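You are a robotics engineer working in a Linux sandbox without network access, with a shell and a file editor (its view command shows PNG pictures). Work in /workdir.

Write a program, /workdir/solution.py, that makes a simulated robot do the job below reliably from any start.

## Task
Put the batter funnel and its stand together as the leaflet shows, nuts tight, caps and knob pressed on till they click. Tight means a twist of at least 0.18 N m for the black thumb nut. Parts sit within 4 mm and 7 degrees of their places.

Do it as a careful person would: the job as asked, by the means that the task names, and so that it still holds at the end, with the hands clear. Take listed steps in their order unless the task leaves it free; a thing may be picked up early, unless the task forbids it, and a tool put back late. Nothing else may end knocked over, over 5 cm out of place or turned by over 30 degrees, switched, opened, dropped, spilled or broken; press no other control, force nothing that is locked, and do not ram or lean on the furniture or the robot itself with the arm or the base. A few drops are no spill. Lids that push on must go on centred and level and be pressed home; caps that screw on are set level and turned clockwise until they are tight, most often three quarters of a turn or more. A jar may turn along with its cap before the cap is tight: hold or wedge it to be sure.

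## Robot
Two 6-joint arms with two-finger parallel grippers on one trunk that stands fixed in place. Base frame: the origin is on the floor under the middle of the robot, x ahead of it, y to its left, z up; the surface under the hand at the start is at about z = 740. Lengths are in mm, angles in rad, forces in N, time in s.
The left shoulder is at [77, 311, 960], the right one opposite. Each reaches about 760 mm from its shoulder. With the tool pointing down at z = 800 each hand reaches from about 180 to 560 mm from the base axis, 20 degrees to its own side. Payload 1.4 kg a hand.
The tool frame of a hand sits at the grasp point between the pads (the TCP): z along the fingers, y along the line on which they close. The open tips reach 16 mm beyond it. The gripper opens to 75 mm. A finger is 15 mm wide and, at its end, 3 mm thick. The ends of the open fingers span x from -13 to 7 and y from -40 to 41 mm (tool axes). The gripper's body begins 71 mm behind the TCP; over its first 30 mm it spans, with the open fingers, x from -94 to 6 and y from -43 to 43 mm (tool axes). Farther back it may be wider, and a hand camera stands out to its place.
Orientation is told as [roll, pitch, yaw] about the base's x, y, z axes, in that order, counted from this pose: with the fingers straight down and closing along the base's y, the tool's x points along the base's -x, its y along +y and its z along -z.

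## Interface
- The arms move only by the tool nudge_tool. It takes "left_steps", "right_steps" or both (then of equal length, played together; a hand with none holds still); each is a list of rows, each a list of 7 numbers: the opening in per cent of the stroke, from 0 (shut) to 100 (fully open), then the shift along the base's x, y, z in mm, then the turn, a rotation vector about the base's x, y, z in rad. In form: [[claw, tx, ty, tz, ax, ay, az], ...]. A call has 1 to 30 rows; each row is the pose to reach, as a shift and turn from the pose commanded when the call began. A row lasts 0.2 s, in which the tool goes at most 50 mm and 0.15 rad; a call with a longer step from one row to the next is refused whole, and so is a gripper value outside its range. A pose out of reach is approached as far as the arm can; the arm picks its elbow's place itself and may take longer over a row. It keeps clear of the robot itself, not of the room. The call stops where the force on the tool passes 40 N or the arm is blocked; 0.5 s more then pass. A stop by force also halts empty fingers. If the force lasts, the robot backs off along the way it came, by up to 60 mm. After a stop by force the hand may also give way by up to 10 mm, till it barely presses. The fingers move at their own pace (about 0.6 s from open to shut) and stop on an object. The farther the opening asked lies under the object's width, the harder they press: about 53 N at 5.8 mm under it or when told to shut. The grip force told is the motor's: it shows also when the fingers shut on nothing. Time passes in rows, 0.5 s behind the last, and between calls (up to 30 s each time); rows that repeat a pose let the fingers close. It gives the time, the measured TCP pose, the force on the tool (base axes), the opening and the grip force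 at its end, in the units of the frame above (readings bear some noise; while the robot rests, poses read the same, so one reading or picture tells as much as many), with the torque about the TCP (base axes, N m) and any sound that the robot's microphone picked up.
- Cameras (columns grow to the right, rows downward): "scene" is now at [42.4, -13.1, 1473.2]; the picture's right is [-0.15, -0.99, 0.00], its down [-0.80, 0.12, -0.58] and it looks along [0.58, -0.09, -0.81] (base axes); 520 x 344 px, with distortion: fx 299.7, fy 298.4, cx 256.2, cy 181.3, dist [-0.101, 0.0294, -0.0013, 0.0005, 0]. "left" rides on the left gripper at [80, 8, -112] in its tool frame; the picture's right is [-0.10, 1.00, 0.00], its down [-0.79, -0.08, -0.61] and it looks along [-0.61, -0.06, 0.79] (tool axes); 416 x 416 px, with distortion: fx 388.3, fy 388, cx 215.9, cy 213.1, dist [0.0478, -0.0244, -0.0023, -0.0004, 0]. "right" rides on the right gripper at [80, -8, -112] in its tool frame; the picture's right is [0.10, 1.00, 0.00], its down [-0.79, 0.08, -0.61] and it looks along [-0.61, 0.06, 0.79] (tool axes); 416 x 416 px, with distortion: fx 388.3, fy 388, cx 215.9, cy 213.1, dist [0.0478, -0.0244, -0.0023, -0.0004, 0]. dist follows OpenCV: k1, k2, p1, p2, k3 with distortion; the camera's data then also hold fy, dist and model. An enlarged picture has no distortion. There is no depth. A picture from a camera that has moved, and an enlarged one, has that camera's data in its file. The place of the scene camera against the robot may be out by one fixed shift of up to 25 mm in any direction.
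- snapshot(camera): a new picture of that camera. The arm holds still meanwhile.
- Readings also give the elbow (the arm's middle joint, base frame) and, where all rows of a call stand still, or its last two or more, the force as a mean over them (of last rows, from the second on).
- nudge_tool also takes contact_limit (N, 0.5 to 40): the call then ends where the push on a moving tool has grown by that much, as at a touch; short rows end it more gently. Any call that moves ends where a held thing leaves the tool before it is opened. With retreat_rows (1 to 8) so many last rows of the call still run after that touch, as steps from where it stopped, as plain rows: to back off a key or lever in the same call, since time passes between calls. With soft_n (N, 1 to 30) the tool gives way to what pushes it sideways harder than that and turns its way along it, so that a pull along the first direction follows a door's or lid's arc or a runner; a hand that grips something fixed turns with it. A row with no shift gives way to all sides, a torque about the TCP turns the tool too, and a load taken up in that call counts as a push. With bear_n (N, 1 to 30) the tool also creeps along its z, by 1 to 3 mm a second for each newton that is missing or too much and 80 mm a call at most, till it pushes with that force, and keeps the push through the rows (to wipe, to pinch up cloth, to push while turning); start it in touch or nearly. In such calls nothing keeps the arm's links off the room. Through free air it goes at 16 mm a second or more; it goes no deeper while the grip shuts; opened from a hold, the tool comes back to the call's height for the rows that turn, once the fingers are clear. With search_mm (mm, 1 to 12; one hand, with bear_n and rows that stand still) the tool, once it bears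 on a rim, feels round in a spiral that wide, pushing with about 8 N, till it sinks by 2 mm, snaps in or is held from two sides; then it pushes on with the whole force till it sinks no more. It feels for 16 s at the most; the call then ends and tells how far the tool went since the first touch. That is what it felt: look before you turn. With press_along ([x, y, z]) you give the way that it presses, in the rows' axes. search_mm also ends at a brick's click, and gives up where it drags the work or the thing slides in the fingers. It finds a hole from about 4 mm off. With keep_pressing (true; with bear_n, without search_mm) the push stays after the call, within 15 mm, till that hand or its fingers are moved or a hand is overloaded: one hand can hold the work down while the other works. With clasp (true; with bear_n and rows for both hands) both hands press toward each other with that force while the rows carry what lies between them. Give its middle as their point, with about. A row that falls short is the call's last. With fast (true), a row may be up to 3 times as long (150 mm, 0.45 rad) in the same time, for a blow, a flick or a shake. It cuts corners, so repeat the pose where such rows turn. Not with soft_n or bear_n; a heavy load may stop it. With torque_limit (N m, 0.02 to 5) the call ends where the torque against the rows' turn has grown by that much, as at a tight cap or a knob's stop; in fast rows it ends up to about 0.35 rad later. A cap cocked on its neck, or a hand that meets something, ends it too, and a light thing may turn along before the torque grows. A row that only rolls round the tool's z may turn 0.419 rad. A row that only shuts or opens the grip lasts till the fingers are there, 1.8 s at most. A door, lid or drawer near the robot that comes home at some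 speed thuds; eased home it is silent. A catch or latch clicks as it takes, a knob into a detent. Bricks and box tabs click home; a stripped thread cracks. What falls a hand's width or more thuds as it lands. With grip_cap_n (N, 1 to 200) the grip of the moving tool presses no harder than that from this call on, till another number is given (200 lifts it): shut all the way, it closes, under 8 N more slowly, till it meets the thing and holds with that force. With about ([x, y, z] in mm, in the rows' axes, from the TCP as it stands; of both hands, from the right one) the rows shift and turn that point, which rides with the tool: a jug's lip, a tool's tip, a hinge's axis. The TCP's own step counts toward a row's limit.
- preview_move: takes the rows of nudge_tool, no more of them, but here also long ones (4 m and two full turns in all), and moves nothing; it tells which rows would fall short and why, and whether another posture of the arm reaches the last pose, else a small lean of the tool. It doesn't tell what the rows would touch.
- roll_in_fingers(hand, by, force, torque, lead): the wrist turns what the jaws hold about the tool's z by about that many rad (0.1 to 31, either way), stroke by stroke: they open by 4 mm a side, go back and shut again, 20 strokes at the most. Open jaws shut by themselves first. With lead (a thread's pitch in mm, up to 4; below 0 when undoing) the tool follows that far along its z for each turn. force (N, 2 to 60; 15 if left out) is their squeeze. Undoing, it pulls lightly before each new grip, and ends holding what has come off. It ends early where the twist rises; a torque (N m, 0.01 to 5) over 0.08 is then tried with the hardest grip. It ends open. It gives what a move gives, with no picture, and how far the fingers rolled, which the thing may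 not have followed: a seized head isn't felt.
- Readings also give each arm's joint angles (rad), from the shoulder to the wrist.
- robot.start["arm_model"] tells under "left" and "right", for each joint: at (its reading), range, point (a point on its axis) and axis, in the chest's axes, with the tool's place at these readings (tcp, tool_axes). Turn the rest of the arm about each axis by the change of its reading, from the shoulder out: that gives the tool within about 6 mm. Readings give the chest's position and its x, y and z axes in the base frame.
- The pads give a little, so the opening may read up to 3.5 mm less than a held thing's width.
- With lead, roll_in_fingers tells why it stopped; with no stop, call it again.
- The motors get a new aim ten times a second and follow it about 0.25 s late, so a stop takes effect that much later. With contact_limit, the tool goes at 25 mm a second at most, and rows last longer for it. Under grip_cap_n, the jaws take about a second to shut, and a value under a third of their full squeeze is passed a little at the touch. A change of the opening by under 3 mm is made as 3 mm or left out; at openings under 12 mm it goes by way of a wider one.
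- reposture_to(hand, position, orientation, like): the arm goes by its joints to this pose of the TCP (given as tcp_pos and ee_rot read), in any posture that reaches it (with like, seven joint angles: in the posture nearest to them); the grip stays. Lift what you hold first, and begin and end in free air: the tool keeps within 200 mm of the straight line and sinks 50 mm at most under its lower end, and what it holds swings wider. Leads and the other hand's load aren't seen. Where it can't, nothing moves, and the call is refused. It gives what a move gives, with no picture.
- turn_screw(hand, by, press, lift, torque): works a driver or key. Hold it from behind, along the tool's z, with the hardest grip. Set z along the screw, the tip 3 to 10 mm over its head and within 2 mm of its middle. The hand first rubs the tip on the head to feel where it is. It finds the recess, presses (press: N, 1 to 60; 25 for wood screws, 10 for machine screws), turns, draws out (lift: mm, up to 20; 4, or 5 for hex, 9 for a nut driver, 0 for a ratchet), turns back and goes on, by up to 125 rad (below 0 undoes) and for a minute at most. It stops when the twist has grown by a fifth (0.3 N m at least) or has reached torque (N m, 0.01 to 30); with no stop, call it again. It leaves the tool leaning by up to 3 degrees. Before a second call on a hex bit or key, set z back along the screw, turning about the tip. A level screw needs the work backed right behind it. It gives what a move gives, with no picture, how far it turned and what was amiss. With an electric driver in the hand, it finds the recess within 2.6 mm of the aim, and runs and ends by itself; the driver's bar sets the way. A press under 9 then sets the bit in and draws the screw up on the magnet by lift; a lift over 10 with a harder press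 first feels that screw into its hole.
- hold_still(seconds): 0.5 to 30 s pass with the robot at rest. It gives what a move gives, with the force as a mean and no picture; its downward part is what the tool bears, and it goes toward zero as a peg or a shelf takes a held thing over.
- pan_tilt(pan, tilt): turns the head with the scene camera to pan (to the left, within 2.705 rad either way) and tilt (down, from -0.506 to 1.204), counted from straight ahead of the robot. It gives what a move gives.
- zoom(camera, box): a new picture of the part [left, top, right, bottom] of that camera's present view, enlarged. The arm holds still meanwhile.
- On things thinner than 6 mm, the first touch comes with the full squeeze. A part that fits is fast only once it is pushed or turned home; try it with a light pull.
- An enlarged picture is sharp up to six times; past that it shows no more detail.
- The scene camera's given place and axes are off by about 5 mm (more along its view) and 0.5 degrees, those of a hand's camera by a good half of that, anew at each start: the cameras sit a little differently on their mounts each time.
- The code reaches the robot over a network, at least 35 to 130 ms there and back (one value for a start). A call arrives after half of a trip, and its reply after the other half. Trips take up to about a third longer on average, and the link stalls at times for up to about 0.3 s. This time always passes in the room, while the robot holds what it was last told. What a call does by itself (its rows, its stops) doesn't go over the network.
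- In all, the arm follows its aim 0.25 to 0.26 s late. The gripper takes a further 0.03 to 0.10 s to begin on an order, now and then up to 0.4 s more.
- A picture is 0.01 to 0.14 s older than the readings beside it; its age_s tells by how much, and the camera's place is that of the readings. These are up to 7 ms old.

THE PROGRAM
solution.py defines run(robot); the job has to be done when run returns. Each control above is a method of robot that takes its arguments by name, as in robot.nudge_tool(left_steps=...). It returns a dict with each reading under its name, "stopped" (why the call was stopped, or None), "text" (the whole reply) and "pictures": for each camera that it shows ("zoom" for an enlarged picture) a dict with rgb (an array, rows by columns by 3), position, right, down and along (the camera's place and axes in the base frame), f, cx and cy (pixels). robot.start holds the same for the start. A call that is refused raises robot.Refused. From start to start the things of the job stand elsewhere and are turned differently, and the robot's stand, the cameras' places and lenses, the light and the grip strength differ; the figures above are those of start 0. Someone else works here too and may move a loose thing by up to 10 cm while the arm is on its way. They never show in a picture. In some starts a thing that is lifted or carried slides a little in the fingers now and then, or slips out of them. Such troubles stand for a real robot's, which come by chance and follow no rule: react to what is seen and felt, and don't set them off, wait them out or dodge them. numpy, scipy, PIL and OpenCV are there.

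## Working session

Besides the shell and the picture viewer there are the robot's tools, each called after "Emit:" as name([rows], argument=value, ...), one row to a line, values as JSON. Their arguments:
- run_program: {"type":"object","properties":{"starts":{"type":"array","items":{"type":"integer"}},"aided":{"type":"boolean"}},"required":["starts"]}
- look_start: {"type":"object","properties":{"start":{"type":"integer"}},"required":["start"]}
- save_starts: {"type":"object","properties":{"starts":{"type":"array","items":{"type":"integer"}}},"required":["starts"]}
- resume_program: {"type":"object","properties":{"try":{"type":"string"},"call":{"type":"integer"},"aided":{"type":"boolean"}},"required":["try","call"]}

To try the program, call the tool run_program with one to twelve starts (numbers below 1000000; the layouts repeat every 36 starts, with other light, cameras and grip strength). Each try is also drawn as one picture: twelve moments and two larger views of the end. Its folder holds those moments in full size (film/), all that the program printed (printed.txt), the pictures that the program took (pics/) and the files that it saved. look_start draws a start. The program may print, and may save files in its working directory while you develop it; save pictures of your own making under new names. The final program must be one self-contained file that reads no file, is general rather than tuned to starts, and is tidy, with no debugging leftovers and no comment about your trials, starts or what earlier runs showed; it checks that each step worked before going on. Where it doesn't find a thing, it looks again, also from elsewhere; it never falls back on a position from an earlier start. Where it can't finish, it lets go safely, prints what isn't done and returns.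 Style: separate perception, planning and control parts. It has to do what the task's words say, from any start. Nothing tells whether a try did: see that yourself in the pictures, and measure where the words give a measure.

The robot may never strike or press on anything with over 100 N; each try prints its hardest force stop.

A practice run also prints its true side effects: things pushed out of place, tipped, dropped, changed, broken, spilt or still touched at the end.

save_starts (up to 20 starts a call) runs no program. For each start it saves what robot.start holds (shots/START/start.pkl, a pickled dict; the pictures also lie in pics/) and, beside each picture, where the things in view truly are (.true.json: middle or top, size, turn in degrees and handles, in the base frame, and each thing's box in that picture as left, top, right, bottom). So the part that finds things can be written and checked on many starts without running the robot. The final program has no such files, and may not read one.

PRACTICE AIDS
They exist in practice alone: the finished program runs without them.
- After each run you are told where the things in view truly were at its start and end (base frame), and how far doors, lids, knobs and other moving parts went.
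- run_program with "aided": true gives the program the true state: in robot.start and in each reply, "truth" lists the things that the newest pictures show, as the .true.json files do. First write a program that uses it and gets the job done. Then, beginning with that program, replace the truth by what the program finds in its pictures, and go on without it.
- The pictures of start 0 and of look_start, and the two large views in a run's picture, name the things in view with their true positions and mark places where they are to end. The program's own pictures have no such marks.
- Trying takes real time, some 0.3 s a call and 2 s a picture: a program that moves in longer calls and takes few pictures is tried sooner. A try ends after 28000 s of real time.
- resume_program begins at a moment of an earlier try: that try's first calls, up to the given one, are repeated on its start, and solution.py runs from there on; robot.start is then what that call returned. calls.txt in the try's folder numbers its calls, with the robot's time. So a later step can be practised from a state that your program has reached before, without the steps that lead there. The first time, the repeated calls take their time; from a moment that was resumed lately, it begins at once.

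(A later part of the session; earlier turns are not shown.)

```bash
cd /workdir && cat src/h_planning.py
```

```text
# ======================================================================================
# Planning: free room, routes, grips and regrips
# ======================================================================================

SPARE_OPENING = 14.0
# Each level tells whether stopovers are allowed, how much wider than the part the fingers open, and the caution.
LEVELS_OF_CARE = ((False, 14.0, 1.0), (False, 7.0, 1.0), (True, 14.0, 1.0), (True, 7.0, 1.0), (True, 6.0, 0.6))
PAD_POINTS = np.array([(1, 0, 3), (1, 0, 6), (1, 0, 9), (1, 0, 12), (4, 0, 12.7), (-2, 0, 12.7)])
PITCH_STEP = np.radians(10)
FULL_CIRCLE = np.arange(-17, 19) * PITCH_STEP
JOINT_LEVERS = np.array([450, 450, 350, 335, 335, 250])
SLANTS = (np.pi / 2, 0.35, -0.35, 1.2, -1.2, 0.75, -0.75)


def clearance(centres, radii, bodies, far=30.0):
    """For each set of balls in a stack, the smallest gap to any of the bodies (at most far)."""
    flat, radii = centres.reshape(-1, 3), np.tile(radii, len(centres))
    gaps = np.full(len(flat), far)
    low, high = flat.min(0) - radii.max() - far, flat.max(0) + radii.max() + far
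    for body in bodies:
        T, shape = body.T, body.shape
        corners = apply(T, shape.corners)
        if (corners.max(0) > low).all() and (corners.min(0) < high).all():
            local = apply(inverse(T), flat)
            outside = np.maximum(np.abs(local - shape.middle) - (shape.high - shape.middle), 0)
            near = np.flatnonzero(np.sqrt((outside * outside).sum(1)) - radii < gaps)
            if len(near):
                gaps[near] = np.minimum(gaps[near], shape.distance(local[near]) - radii[near])
    return gaps.reshape(len(centres), -1).min(1)


def arm_balls(arm, q, balls):
    """Centres and radii of the balls that ride with the tool and of those round the links, for a stack of angles."""
    T, points, axes = arm.rough_chain(q)
    shoulder, elbow, wrist, knuckle = np.moveaxis(points[:, 1:5], 1, 0)
    links = [knuckle + 62 * axes[:, 4], (knuckle + wrist) / 2, *np.linspace(wrist, elbow, 6), (shoulder + elbow) / 2]
    return (np.concatenate([apply(T, balls[:, :3]), np.stack(links, 1)], 1),
            np.r_[balls[:, 3], np.full(len(links), 44.0)])


def gaps_between(centres, radii, other_centres, other_radii):
    """For each set of balls in a stack, the smallest gap to one other set of balls."""
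    gaps = cdist(centres.reshape(-1, 3), other_centres) - other_radii
    return (gaps.min(1).reshape(len(centres), -1) - radii).min(1)


class Room:
    """What one arm, with these balls riding on its tool, has to keep clear of."""

    def __init__(self, arm, balls, bodies, other=None):
        self.arm, self.balls, self.bodies, self.other = arm, balls, bodies, other

    def gaps(self, q):
        """The least gap for each set of angles. The robot shuns its platform going by the readings, not the truth."""
        centres, radii = arm_balls(self.arm, np.asarray(q), self.balls)
        as_read = apply(moved(chain(np.asarray(q))[0], self.arm.foot), self.balls[:, :3])
        gaps = np.minimum(clearance(centres, radii, self.bodies), clearance(as_read, self.balls[:, 3], [Solid(PLATFORM)]))
        return gaps if self.other is None else np.minimum(gaps, gaps_between(centres, radii, *self.other) - 10)

    def waypoints(self, ends, end_tools):
        """Joint angles to try on the way: first above both ends, then scattered between them, the nearest first."""
        rng = np.random.default_rng(0)
        inward = unit((self.arm.root()[:3, 3] - end_tools[:, :3, 3]) * [1, 1, 0])
        raised = [self.arm.rough_joints_for(moved(end_tools, up * EZ + back * inward))
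                  for up in (35, 80, 0, 140, 200) for back in (0, 60, 140) if up or back]
        mixed = ends[0] + rng.uniform(-0.1, 1.1, (400, 1)) * (ends[1] - ends[0])
        mixed += rng.normal([0, -0.35, 0, 0, 0, 0], [0.3, 0.35, 0.35, 0.5, 0.4, 0.4], mixed.shape)
        nodes = np.vstack(raised + [mixed[cdist(mixed * JOINT_LEVERS, ends * JOINT_LEVERS).sum(1).argsort()]])
        return nodes[joint_room(nodes) > 0.05]

    def route(self, goal, margin=20.0):
        """The corners of a free way in joint space from where the arm is to the goal, or None.

        Ways are grown from both ends until they meet. Near the ends they may be as tight as the ends are.
        """
        ends = np.array([self.arm.q, goal])
        end_gaps, end_tools = self.gaps(ends), self.arm.rough_chain(ends)[0]

        def free(q):
            away = cdist(self.arm.rough_chain(q)[0][:, :3, 3], end_tools[:, :3, 3])
            return self.gaps(q) > np.minimum((end_gaps - 1.5 + 0.2 * away).min(1), margin)

        def passable(a, b):
            q = np.linspace(a, b, int(travel(a, b) / 12) + 2)
            return free(q[2::5] if len(q) > 10 else q).all() and free(q).all()

        def extended(ways, q):
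            nearest = sorted(ways, key=lambda way: np.linalg.norm((way[-1] - q) * JOINT_LEVERS))[:2]
            return next(([*way, q] for way in nearest if passable(way[-1], q)), None)

        def shortened(way):
            k = next((k for k in range(len(way) - 1, 1, -1) if passable(way[0], way[k])), 1)
            return [way[k], *shortened(way[k:])] if len(way) > 1 else []

        if passable(*ends):
            return [goal]
        nodes, outward, homeward = self.waypoints(ends, end_tools), [[ends[0]]], [[goal]]
        for q in nodes[free(nodes)][:120]:
            out, home = extended(outward, q), extended(homeward, q)
            if out and home:
                return shortened(out + home[-2::-1])
            outward += [out] if out else []
            homeward += [home] if home else []
        return None


def strain(q, least_room):
    """A cost for postures near the joints' limits and with a stretched elbow."""
    room = joint_room(q)
    cost = 2 * np.maximum(0.9 - q[..., 2], 0) + 3 * np.maximum(0.3 - room, 0) + 0.15 * (q[..., 4:] ** 2).sum(-1)
    return np.where(room > least_room, cost, np.inf)


def way_out(T):
    """The tool's poses on leaving a part that it held at T: up first, then back to where the camera sees it."""
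    back = -T[..., :3, 2]
    return np.array([moved(T, up * EZ + away * back) for up, away in ((0, 0), (10, 0), (20, 0), (20, 20), (20, 42))])


@dataclass
class Grips:
    """Poses of the tool in a part's frame. Those that differ in pitch alone follow each other in rows.

    The fingers come with the opening, and have the part if they stop between the two widths.
    """

    T: np.ndarray
    pitch: np.ndarray
    cost: np.ndarray
    opening: float
    row: int = 1
    widths: tuple = ()


def depth_cost(pad):
    """Grips cost least where they have the part deep between the middles of the pads."""
    return 0.012 * (pad[..., 2] - 3) ** 2 + 0.1 * np.abs(pad[..., 0] - 1)


@lru_cache(None)
def grips_for(kind, spare):
    """The grips on a kind of part for fingers that open by so much more than its width."""
    pitches = FULL_CIRCLE if kind.turns == 0 else np.arange(-3, 10) * PITCH_STEP
    poses, cost = [], []
    for (point, heading, _), pad in itertools.product(kind.holds, PAD_POINTS[:4] if kind.large else PAD_POINTS):
        R = tool_axes(heading, pitches)
        poses.append(pose(R, point - R @ pad))
        cost += [depth_cost(pad)] * len(pitches)
    poses, opening = np.concatenate(poses), min(kind.width + spare, FULL_OPENING)
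    balls = hand_balls(round(opening))
    cost = np.where(clearance(apply(poses, balls[:, :3]), balls[:, 3], [Solid(kind.shape)]) > 1.5, cost, np.inf)
    return Grips(poses, np.resize(pitches, len(poses)), cost, opening, len(pitches), (kind.width - 5, kind.width + 5))


def slanted_grips(kind, slant):
    """Grips that close across a small part at a slant, or along its axis. They serve to get it out of a tight spot."""
    R = turning(EX, slant) @ tool_axes(0.0, FULL_CIRCLE)
    across = (kind.shape.skin - kind.shape.middle) @ R[0, :, 1]
    middle = kind.shape.middle + R[0, :, 1] * (across.max() + across.min()) / 2
    poses = np.concatenate([pose(R, middle - R @ pad) for pad in PAD_POINTS[2:]])
    cost = np.repeat(depth_cost(PAD_POINTS[2:]), len(FULL_CIRCLE))
    return Grips(poses, np.resize(FULL_CIRCLE, len(poses)), cost, np.ptp(across) + 7,
                 widths=(6, np.ptp(across) + 3))


def turning_grips(kind):
    """Grips on a nut that is home, so high that the fingertips stay clear of what is under it."""
    pitches = np.arange(2, 7) * PITCH_STEP
    R = tool_axes(0.0, pitches)
    return replace(grips_for(kind, SPARE_OPENING), T=pose(R, 10.5 * EZ - R @ [3.5, 0, 12.2]), pitch=pitches, cost=0 * pitches)


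def grips_like(T, opening, leeway=0.0):
    """The grip T, and what it would be if the part were turned between the pads by up to the leeway."""
    turns = np.linspace(-leeway, leeway, 7) if leeway > 0.05 else np.zeros(1)
    poses = T @ pose(p=PAD) @ pose(turning(EY, turns)) @ pose(p=-PAD)
    return Grips(poses, 0 * turns, 5 * np.abs(turns), opening)


class Reach:
    """What each grip costs one arm on a part in a given pose. Collisions are checked in full only on demand.

    Plans are made with full caution, so that the moves, checked with less, still find room.
    A part that has to be pressed needs a firm posture.
    """

    def __init__(self, arm, kind, grips, T, floors, bodies, lift=30.0, extra=0.0, caution=1.0, firm=False):
        self.arm, self.part_pose = arm, T
        self.least_room, self.least_gap = 0.1 * caution, 2.6 * caution - 1.6
        shut = hand_balls(round(kind.width))
        self.room = Room(arm, np.vstack([hand_balls(round(grips.opening)), shut[shut[:, 2] > 0]]), bodies)
        self.tools = (T @ kind.symmetries) @ grips.T[:, None]
        self.cost = np.full(self.tools.shape[:2], np.inf)
        self.cost[:] = (grips.cost + extra)[:, None]
        self.cost[self.tools[..., 2, 2] > 0.3] = np.inf
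        for rise in (0, lift):
            left = np.isfinite(self.cost)
            self.cost[left] += strain(arm.rough_joints_for(moved(self.tools[left], rise * EZ)), self.least_room) / 2
        left = np.isfinite(self.cost)
        if firm:
            give = softness(arm.rough_joints_for(self.tools[left]))
            self.cost[left] += np.where(give < 7.5 / caution, give ** 2 / 6, np.inf)
        if left.any():
            balls = self.room.balls[ConvexHull(self.room.balls[:, :3]).vertices]
            low = clearance(apply(self.tools[left], balls[:, :3]), balls[:, 3], floors, far=3.0) < self.least_gap
            self.cost[left] += np.where(low, np.inf, 0)
        self.checked = np.zeros(len(self.cost), bool)

    @property
    def least(self):
        return self.cost.min(1)

    def check(self, grip):
        self.checked[grip] = True
        turns = np.flatnonzero(np.isfinite(self.cost[grip]))
        if len(turns) == 0:
            return
        q = self.arm.rough_joints_for(way_out(self.tools[grip, turns]))
        gaps = np.where(joint_room(q) > self.least_room / 2, self.room.gaps(np.nan_to_num(q).reshape(-1, 6)).reshape(len(q), -1), -9)
        tight = 0.25 * np.maximum(4 - gaps[0], 0) + 0.15 * np.maximum(10 - gaps[2:].min(0), 0)
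        self.cost[grip, turns] += np.where(gaps.min(0) > self.least_gap, tight, np.inf)

    def is_free(self, grip, turn):
        self.check(grip)
        return np.isfinite(self.cost[grip, turn])

    def tool(self, grip):
        return self.tools[grip, self.cost[grip].argmin()]

    def arc(self, grip):
        """The longest run of the grip's free tool poses round the part, clockwise, that the joints can follow."""
        self.check(grip)
        free = np.isfinite(self.cost[grip])
        q = self.arm.rough_joints_for(self.tools[grip])
        joined = free & np.roll(free, 1) & (np.abs(q - np.roll(q, 1, 0)).max(1) < 0.6)
        runs = [[k, *(j - 1 for j in itertools.takewhile(joined.__getitem__, range(k, k - 16, -1)))]
                for k in np.flatnonzero(free)]
        return self.tools[grip, max(runs, key=len, default=[])]

    def best(self):
        """The tool's pose for the cheapest grip that is free, or None."""
        while np.isfinite(self.least.min()):
            grip = self.least.argmin()
            if self.checked[grip]:
                return self.tool(grip)
            self.check(grip)
        return None


@dataclass
class Stop:
    """A pose on a part's way to its place, with each hand's reach there."""

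    reaches: list
    T: np.ndarray
    leeway: float = 0.0

    def taking(self):
        return np.concatenate([reach.least for reach in self.reaches])

    def leaving(self, row):
        """For each grip: the cost of letting the part go here, and the grip whose tool pose serves for it."""
        costs, steps = self.taking(), int(self.leeway / PITCH_STEP)
        index, shifts = np.arange(len(costs)), np.arange(-steps, steps + 1)[:, None]
        near = index - index % row + (index + shifts) % row
        options = costs[near] + 5 * PITCH_STEP * np.abs(shifts)
        return options.min(0), near[options.argmin(0), index]


def cheapest_way(start, stopovers, goal, row):
    """The cost and the first move (hand's number, tool's pose, next stop) of the best way through up to two stopovers."""
    stops = [start, *stopovers, goal]
    takes, leaves = [s.taking() for s in stops], [s.leaving(row) for s in stops]
    count = len(takes[0]) // len(start.reaches)
    moves = np.array([(take + [cost for cost, _ in leaves]).min(1) for take in takes]) + 6.0
    for _ in range(400):
        total = moves[0, :, None] + moves + moves[:, -1]
        np.fill_diagonal(total, moves[0] + moves[:, -1])
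        total[[0, -1]] = total[:, [0, -1]] = np.inf
        total[-1, -1] = moves[0, -1]
        if not np.isfinite(total.min()):
            break
        path = list(dict.fromkeys([0, *np.unravel_index(total.argmin(), total.shape), len(stops) - 1]))
        grips = [(takes[a] + leaves[b][0]).argmin() for a, b in zip(path, path[1:])]
        used = [use for a, b, g in zip(path, path[1:], grips) for use in ((a, g), (b, leaves[b][1][g]))]
        unchecked = [(i, g) for i, g in dict.fromkeys(used) if not stops[i].reaches[g // count].checked[g % count]]
        if not unchecked:
            hand = grips[0] // count
            return total.min(), hand, start.reaches[hand].tool(grips[0] % count), stops[path[1]]
        for i, g in unchecked:
            stops[i].reaches[g // count].check(g % count)
            takes[i], leaves[i] = stops[i].taking(), stops[i].leaving(row)
            moves[i] = (takes[i] + [cost for cost, _ in leaves]).min(1) + 6.0
            moves[:, i] = (takes + leaves[i][0]).min(1) + 6.0
    return np.inf, None, None, None


def roomy_spots(scene, part):
    """Points on the board where a part may be set down: two on either side of the plate."""
    spots = np.array([(x, y, BOARD_Z) for x in (-100, -50, 0, 50, 100) for y in np.arange(-380, 381, 40.0)])
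    things = [body for body in scene.obstacles(part) if body not in scene.floors]
    room = clearance(spots[:, None] + 8 * EZ, np.zeros(1), things, far=150.0) - part.kind.size / 2
    room = np.minimum(room, (BOARD_HALF - np.abs(spots[:, :2])).min(1) - part.kind.size / 2 + 15)
    worth = np.minimum(room, 50) - 0.06 * np.linalg.norm(apply(inverse(scene.rig.base.T), spots)[:, :2] - [400, 0], axis=1)
    for side in (1, -1):
        left = (spots[:, 1] * side > 0) & (room > 8)
        for _ in range(2):
            if left.any():
                spot = spots[np.where(left, worth, -np.inf).argmax()]
                left &= np.linalg.norm(spots - spot, axis=1) > 110
                yield spot


def resting_places(scene, part):
    """Poses, each with its leeway, in which a part will stay when it is set down."""
    kind = part.kind
    return [(kind.centred(R, spot + kind.half_height(R) * EZ), rest.leeway) for spot in roomy_spots(scene, part)
            for rest in kind.rests if rest.leeway for R in kind.orientations(rest.tilt, 0.8)]


def makeshift_places(scene, part):
    """The like for a held part that fits none of those: poses that are handy for the arm, from which it may tip."""
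    kind = part.kind
    return [(kind.centred(R, spot + kind.half_height(R) * EZ), 0.3) for spot in roomy_spots(scene, part)
            for R in tool_axes(np.arange(8) * np.pi / 4, 0.3) @ part.value[:3, :3]]


def roomiest(tool, opening, bodies):
    """Of the poses within two millimetres of the tool's, the one at which the open fingertips have most room."""
    shifts = np.array([(x, y, 0) for x in (0, -1.5, 1.5) for y in (0, -1, 1, -2, 2)])
    tools, balls = tool @ pose(p=shifts), hand_balls(round(opening))
    tips = balls[balls[:, 2] > -5]
    centres = apply(moved(tools, 3 * EZ), tips[:, :3]).reshape(-1, 1, 3)
    gaps = clearance(centres, np.zeros(1), bodies).reshape(len(tools), -1) - tips[:, 3]
    return tools[(np.exp(-gaps).max(1) + 0.04 * np.linalg.norm(shifts, axis=1)).argmin()]


def camera_poses(arm, mount, focus, distances, pitches):
    """Tool poses that aim the hand's camera at a point, a little beyond the fingertips, and their joint angles."""
    heading, pitch, distance = (a.ravel() for a in np.meshgrid(np.arange(20) * np.pi / 10, pitches, distances))
    R = tool_axes(heading, pitch)
    tools = pose(R, focus - R @ unit([-0.48, 0, 0.88]) * distance[:, None] - R @ mount[:3, 3])
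    q = arm.rough_joints_for(tools)
    return tools[joint_room(q) > 0.12], q[joint_room(q) > 0.12]


def open_views(hand, room, points, bodies):
    """Joint angles, each with its worth, at which a hand's camera looks down on these points past the bodies."""
    focus = points.mean(0)
    distances = np.array([215, 285, 365]) + np.ptp(points, axis=0).max() / 2
    tools, q = camera_poses(hand.tool, hand.camera.value, focus, distances, (-0.6, -0.3, 0.0, 0.3))
    eyes = apply(tools, hand.camera.value[:3, 3])
    return [(min(unit(eye - focus)[2], 0.85) * unhidden(points, eye, bodies).mean() ** 2 - np.linalg.norm(eye - focus) / 2000, angles)
            for eye, angles, gap in zip(eyes, q, room.gaps(q) if len(q) else []) if gap > 22]


def side_views(hand, room, first_eye, focus, bodies, blockers):
    """Joint angles, the best first, at which a hand's camera adds most to another eye's view of bodies at a point."""
    tools, q = camera_poses(hand.tool, hand.camera.value, focus, (235, 290, 360, 450), (-0.1, 0.2, 0.5, 0.8))
    if len(q) == 0:
        return []
    eyes = apply(tools, hand.camera.value[:3, 3])
    rays, distance = unit(focus - eyes), np.linalg.norm(focus - eyes, axis=1)
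    worth = (1 - (rays @ unit(focus - first_eye)) ** 2) / np.sqrt(distance) * np.exp(-0.1 * np.abs(q - hand.tool.q).max(1))
    worth *= room.gaps(q) > 22
    blockers, ranked = [b for b in blockers if b is not hand and b not in hand.limbs], []
    for k in [k for k in np.argsort(-worth)[:45] if worth[k] > 0]:
        shares = []
        for body in bodies:
            rows = body.shape.edges(apply(inverse(body.T), eyes[k]), 3.0)
            X = apply(body.T, rows[:, :3] + 0.25 * rows[:, 6:9])
            X = X[np.linalg.norm(X - focus, axis=1) < 22 + bodies[0].shape.high[1]]
            shares.append(unhidden(X[::len(X) // 150 + 1], eyes[k], blockers).mean() if len(X) else 1)
        ranked.append((worth[k] * min(shares), k))
    return [q[k] for value, k in sorted(ranked, reverse=True) if value > 0]
```

```bash
cd /workdir && cat src/i_control.py
```

```text
# ======================================================================================
# Control: the robot, its hands and cameras
# ======================================================================================

ARM_FOOT = {"left": np.array([60.0, 300.0, 0.0]), "right": np.array([60.0, -300.0, 0.0])}
JOINT_FRICTION = np.array([5.0, 16.0, 10.0, 8.5, 6.0, 7.5]) / 1000


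class Trouble(Exception):
    """A move or a step went otherwise than planned."""


class Gone(Trouble):
    """A part isn't where it was left."""


def camera_pose(data):
    U, _, V = np.linalg.svd(np.array([data["right"], data["down"], data["along"]]).T)
    return pose(U @ V, data["position"])


def eased(length, top=46.0):
    """The shares of a way that rows reach which start and end slowly."""
    for count in itertools.count(1):
        k = np.arange(count)
        steps = np.minimum(np.minimum(14 + 16 * k, 7 + 13 * k[::-1]), top)
        if steps.sum() >= length:
            return np.cumsum(steps) / steps.sum()


class Hand:
    """One arm with its gripper and camera. Its moves are told as true poses of the tool in the world.

    The joints are springs with friction: each one trails its aim by its friction, on the side it came from.
    The span is the opening with which the fingers take their present load and let it go; they hold it between the widths.
    """

    def __init__(self, rig, side):
        self.rig, self.side = rig, side
        self.foot = ARM_FOOT[side] + rig.reply["chest position"]
        self.tool = ArmErrors(rig.belief, rig.base, self.foot, self.joints_read())
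        self.lens = rig.reply["pictures"][side]
        self.cast = colour_cast(self.lens["rgb"])
        self.mounts = [inverse(self.pose_read()) @ camera_pose(self.lens)]
        self.camera = Frame(rig.belief, self.mounts[0], spread(3.0, 0.005), self.tool)
        self.aim = self.tool.q
        self.friction = JOINT_FRICTION
        self.opening = self.span = FULL_OPENING
        self.widths = (0, 0)
        self.load = None
        self.limbs = [Solid(shape) for shape in LIMBS]

    def pose_read(self):
        reply = self.rig.reply
        return pose(Rotation.from_euler("xyz", reply[self.side + "_ee_rot"]).as_matrix() @ FINGERS_DOWN,
                    reply[self.side + "_tcp_pos"])

    def joints_read(self):
        return solve_joints(moved(self.pose_read(), -self.foot), clip=True)

    @property
    def T(self):
        return self.tool.T

    @property
    def width(self):
        return self.rig.reply[self.side + "_grip_width"]

    @property
    def shape(self):
        return hand_shape(round(self.width))

    @property
    def torque(self):
        return self.rig.reply[self.side + "_ft_torque"]

    @property
    def holds(self):
        """Whether the fingers have stopped on something as wide as their load."""
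        return max(self.widths[0], 1.2) < self.width < self.widths[1]

    def get_ready(self, grips):
        self.span, self.widths = grips.opening, grips.widths

    def solids(self):
        """The hand and the arm's links as they hide things from the cameras."""
        joints = self.tool.rough_chain(self.tool.q)[1][1:5]
        for limb, start, end in zip(self.limbs, joints, joints[1:]):
            limb.at = pose(swing(EZ, end - start), start)
        return [self, *self.limbs]

    def balls(self):
        """Balls that cover the hand and what it holds."""
        balls = hand_balls(round(self.width))
        if self.load is None:
            return balls
        skin = apply(self.load.value, self.load.shape.skin[::len(self.load.shape.skin) // 180 + 1])
        return np.vstack([balls, np.c_[skin, np.ones(len(skin))]])

    def view(self):
        return Lens(self.lens, self.camera)

    def picture(self, box=None):
        data = self.rig.photograph(self.side, box)
        seen = camera_pose(data)
        if len(self.mounts) < 12:
            self.mounts.append(inverse(self.pose_read()) @ seen)
        mount = pose(Rotation.from_matrix([m[:3, :3] for m in self.mounts]).mean().as_matrix(),
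                     np.mean(self.mounts, 0)[:3, 3])
        self.tool.read(solve_joints(moved(seen @ inverse(mount), -self.foot), clip=True))
        return Picture(data, self.camera)

    def play(self, aims, expected=None, **options):
        """Send the motors through these aims, a row for each, or more where they lie far apart.

        Returns whether they were stopped for the expected reason; any other stop is a trouble.
        """
        rows, last = [], self.aim
        for q in aims:
            if not joint_room(q) > -0.03:
                raise Trouble("a pose is out of reach")
            rows += list(np.linspace(last, q, int(travel(last, q) / 48) + 2)[1:])
            last = q
        for first in range(0, len(rows), 30):
            start, batch = chain(self.aim)[0], np.array(rows[first:first + 30])
            steps = [[self.opening / FULL_OPENING * 100, *(T[:3, 3] - start[:3, 3]),
                      *rotvec(T[:3, :3] @ start[:3, :3].T)] for T in chain(batch)[0]]
            reply = self.rig.call("nudge_tool", **{self.side + "_steps": np.array(steps).tolist()}, **options)
            self.aim = self.tool.q if reply["stopped"] else batch[-1]
            if reply["stopped"] and expected and expected in reply["stopped"]:
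                return True
            if reply["stopped"]:
                raise Trouble(reply["stopped"])
        return False

    def follow(self, path, free=True, **options):
        """Go through these motor angles, leading each joint by its friction. Free moves tell what the lead is."""
        q0, lead = self.tool.q, self.aim - self.tool.q
        aims, way, last, turned_at = [], np.zeros(6), q0, q0
        for q in path:
            going = np.abs(q - last) > 0.0008
            turned_at = np.where(going & (np.sign(q - last) != way), last, turned_at)
            way, last = np.where(going, np.sign(q - last), way), np.where(going, q, last)
            aims.append(np.clip(q + np.where(way != 0, way * self.friction, lead), JOINT_LOW - 0.02, JOINT_HIGH + 0.02))
        stopped = self.play(aims, **options)
        trace('follow', self.side, free, q0, lead, way, path[-1], self.aim, self.tool.q, len(path))  #DEV
        if free:
            q = self.tool.q
            turned_back = (way * lead < -0.8 * self.friction) & (np.abs(q - q0).max() < 0.15)
            self.friction = np.clip(self.friction - 0.15 * turned_back * way * (q - path[-1]),
                                    0.4 * JOINT_FRICTION, 2 * JOINT_FRICTION)
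            self.aim = q + np.where(way * (q - turned_at) > 0.003, way * self.friction,
                                    np.clip(self.aim - q, -self.friction, self.friction))
        return stopped

    def travel_through(self, corners):
        path, last = [], self.tool.q
        for q in corners:
            path += list(last + eased(travel(last, q))[:, None] * (q - last))
            last = q
        self.follow(path)

    def slide(self, poses, step=14.0, free=True):
        """Go in straight lines through these poses."""
        path, last = [], self.T
        for T in poses:
            length = max(np.linalg.norm(T[:3, 3] - last[:3, 3]), 200 * np.linalg.norm(rotvec(T[:3, :3] @ last[:3, :3].T)))
            path += [self.tool.joints_for(between(last, T, share))
                     for share in np.linspace(0, 1, int(length / step) + 2)[1:]]
            last = T
        self.follow(path, free)

    def offset(self, goal, point):
        """The shift of a point of the tool and the tool's turn that lead to the goal."""
        return np.r_[apply(goal, point) - apply(self.T, point), rotvec(goal[:3, :3] @ self.T[:3, :3].T)]

    def nudge(self, goal, point, weights, free=True):
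        """One small step toward the goal, made by those joints that will carry it out most surely."""
        q, lead = self.tool.q, self.aim - self.tool.q
        root = np.kron(np.eye(2), self.tool.root()[:3, :3])
        J, wanted = weights[:, None] * (root @ jacobian(q, point)), weights * self.offset(goal, point)
        best = (np.inf, None)
        for used in itertools.product((0, 1), repeat=6):
            step = np.linalg.solve((J * used).T @ (J * used) + 25 * np.eye(6), (J * used).T @ wanted)
            doubt = (0.0007 + 0.13 * np.abs(np.sign(step) * self.friction - lead)) * used
            cost = ((J @ step - wanted) ** 2).sum() + ((J * doubt) ** 2).sum()
            if cost < best[0]:
                best = (cost, step)
        self.follow([q + best[1]], free)

    def steer(self, goal, point, lever, tolerance, tries=5, heights=0.4):
        """Bring a point of the tool to where the goal has it.

        A turn counts as a shift at the lever's length, and heights count less than other shifts.
        """
        weights = np.array([1, 1, heights, lever, lever, lever])
        for _ in range(tries):
            if np.linalg.norm(weights * self.offset(goal, point)) < tolerance:
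                break
            self.nudge(goal, point, weights)
        trace('steer', self.side, self.offset(goal, point) * [1, 1, 1, 1e3, 1e3, 1e3], _)  #DEV

    def land(self, goal, point):
        """Bring a point of the tool down to the face that lies where the goal has it. Returns whether it met that spot."""
        for _ in range(3):
            self.slide([moved(goal, 7 * EZ)])
            self.steer(moved(goal, 2.5 * EZ), point, 10, 1.0, heights=0.7)
            self.steer(goal, point, 10, 0.7, heights=0.7)
            miss = self.offset(goal, point)
            trace('land', miss, _)  #DEV
            if np.hypot(*miss[:2]) < 1.2 and miss[2] > -1.3:
                return True
        return False

    def give_for(self, force, point, q):
        """How far the aims must lie beyond the joint angles q for a point of the tool to press with a force (N)."""
        return jacobian(q, point)[:3].T @ (force @ self.tool.root()[:3, :3] / 1000) / JOINT_STIFFNESS

    def press(self, force, point, rocking=0.0):
        """Press down with a point of the tool, rising to a force and easing off again.

        If it lags too far behind its aim, the arm counts as blocked; in a soft posture it therefore presses less.
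        """
        q, asides = self.tool.q, np.repeat([EX, EY, -EX, -EY], 2, 0) * rocking if rocking else []
        ramp = np.outer(np.linspace(0, -min(force, 215 / softness(q)), 7), EZ)
        forces = [*ramp[1:], *ramp[[-1] * 4], *(ramp[-1] + aside for aside in asides), *ramp[-2::-1], *ramp[[0] * 3]]
        self.play([np.clip(q + self.give_for(F, point, q), JOINT_LOW, JOINT_HIGH) for F in forces], expected="blocked")

    def relax(self):
        self.play([self.tool.q])

    def open(self, width):
        self.opening = min(width, FULL_OPENING)
        self.relax()

    def shut(self, squeeze):
        self.opening = 0.0
        self.play([self.aim], grip_cap_n=squeeze if squeeze < 50 else 200)


class Rig:
    """The robot: its latest readings, the belief about it, its head and hands.

    It listens for parts that click on, and counts those that have popped off and not snapped back.
    """

    def __init__(self, robot):
        self.robot, self.reply = robot, robot.start
        self.belief = Belief()
        self.base = Frame(self.belief, np.eye(4), np.zeros((6, 6)))
        self.head = Frame(self.belief, np.eye(4), np.zeros((6, 6)), self.base)
        self.lens = robot.start["pictures"]["scene"]
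        self.cast = colour_cast(self.lens["rgb"])
        self.clicked, self.popped = False, 0
        self.hands = [Hand(self, side) for side in ARM_FOOT]

    def other(self, hand):
        return self.hands[hand is self.hands[0]]

    def arms(self):
        return [solid for hand in self.hands for solid in hand.solids()]

    def ask(self, name, **arguments):
        try:
            reply = getattr(self.robot, name)(**arguments)
        except self.robot.Refused as refusal:
            raise Trouble(f"the robot refused: {refusal}") from refusal
        heard = " ".join(line for line in reply["text"].splitlines() if line.startswith("heard"))
        for sound in re.findall("snap|click|pop", heard):
            if sound == "pop":
                self.popped += 1
            elif self.popped:
                self.popped -= 1
            else:
                self.clicked = True
        return reply

    def call(self, name, **arguments):
        self.reply = self.ask(name, **arguments)
        for hand in self.hands:
            hand.tool.read(hand.joints_read())
        return self.reply

    def photograph(self, camera, box=None):
        if box is None:
            return self.ask("snapshot", camera=camera)["pictures"][camera]
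        return self.ask("zoom", camera=camera, box=[int(v) for v in box])["pictures"]["zoom"]

    def turn_head(self, pan, tilt):
        self.call("pan_tilt", pan=float(pan), tilt=float(tilt))
        data = self.photograph("scene")
        self.head.reset(self.base.T @ camera_pose(data), spread(14.0, 0.01), self.base)
        return Picture(data, self.head)

    def view(self):
        return Lens(self.lens, self.head)

    def picture(self, box=None):
        return Picture(self.photograph("scene", box), self.head)
```

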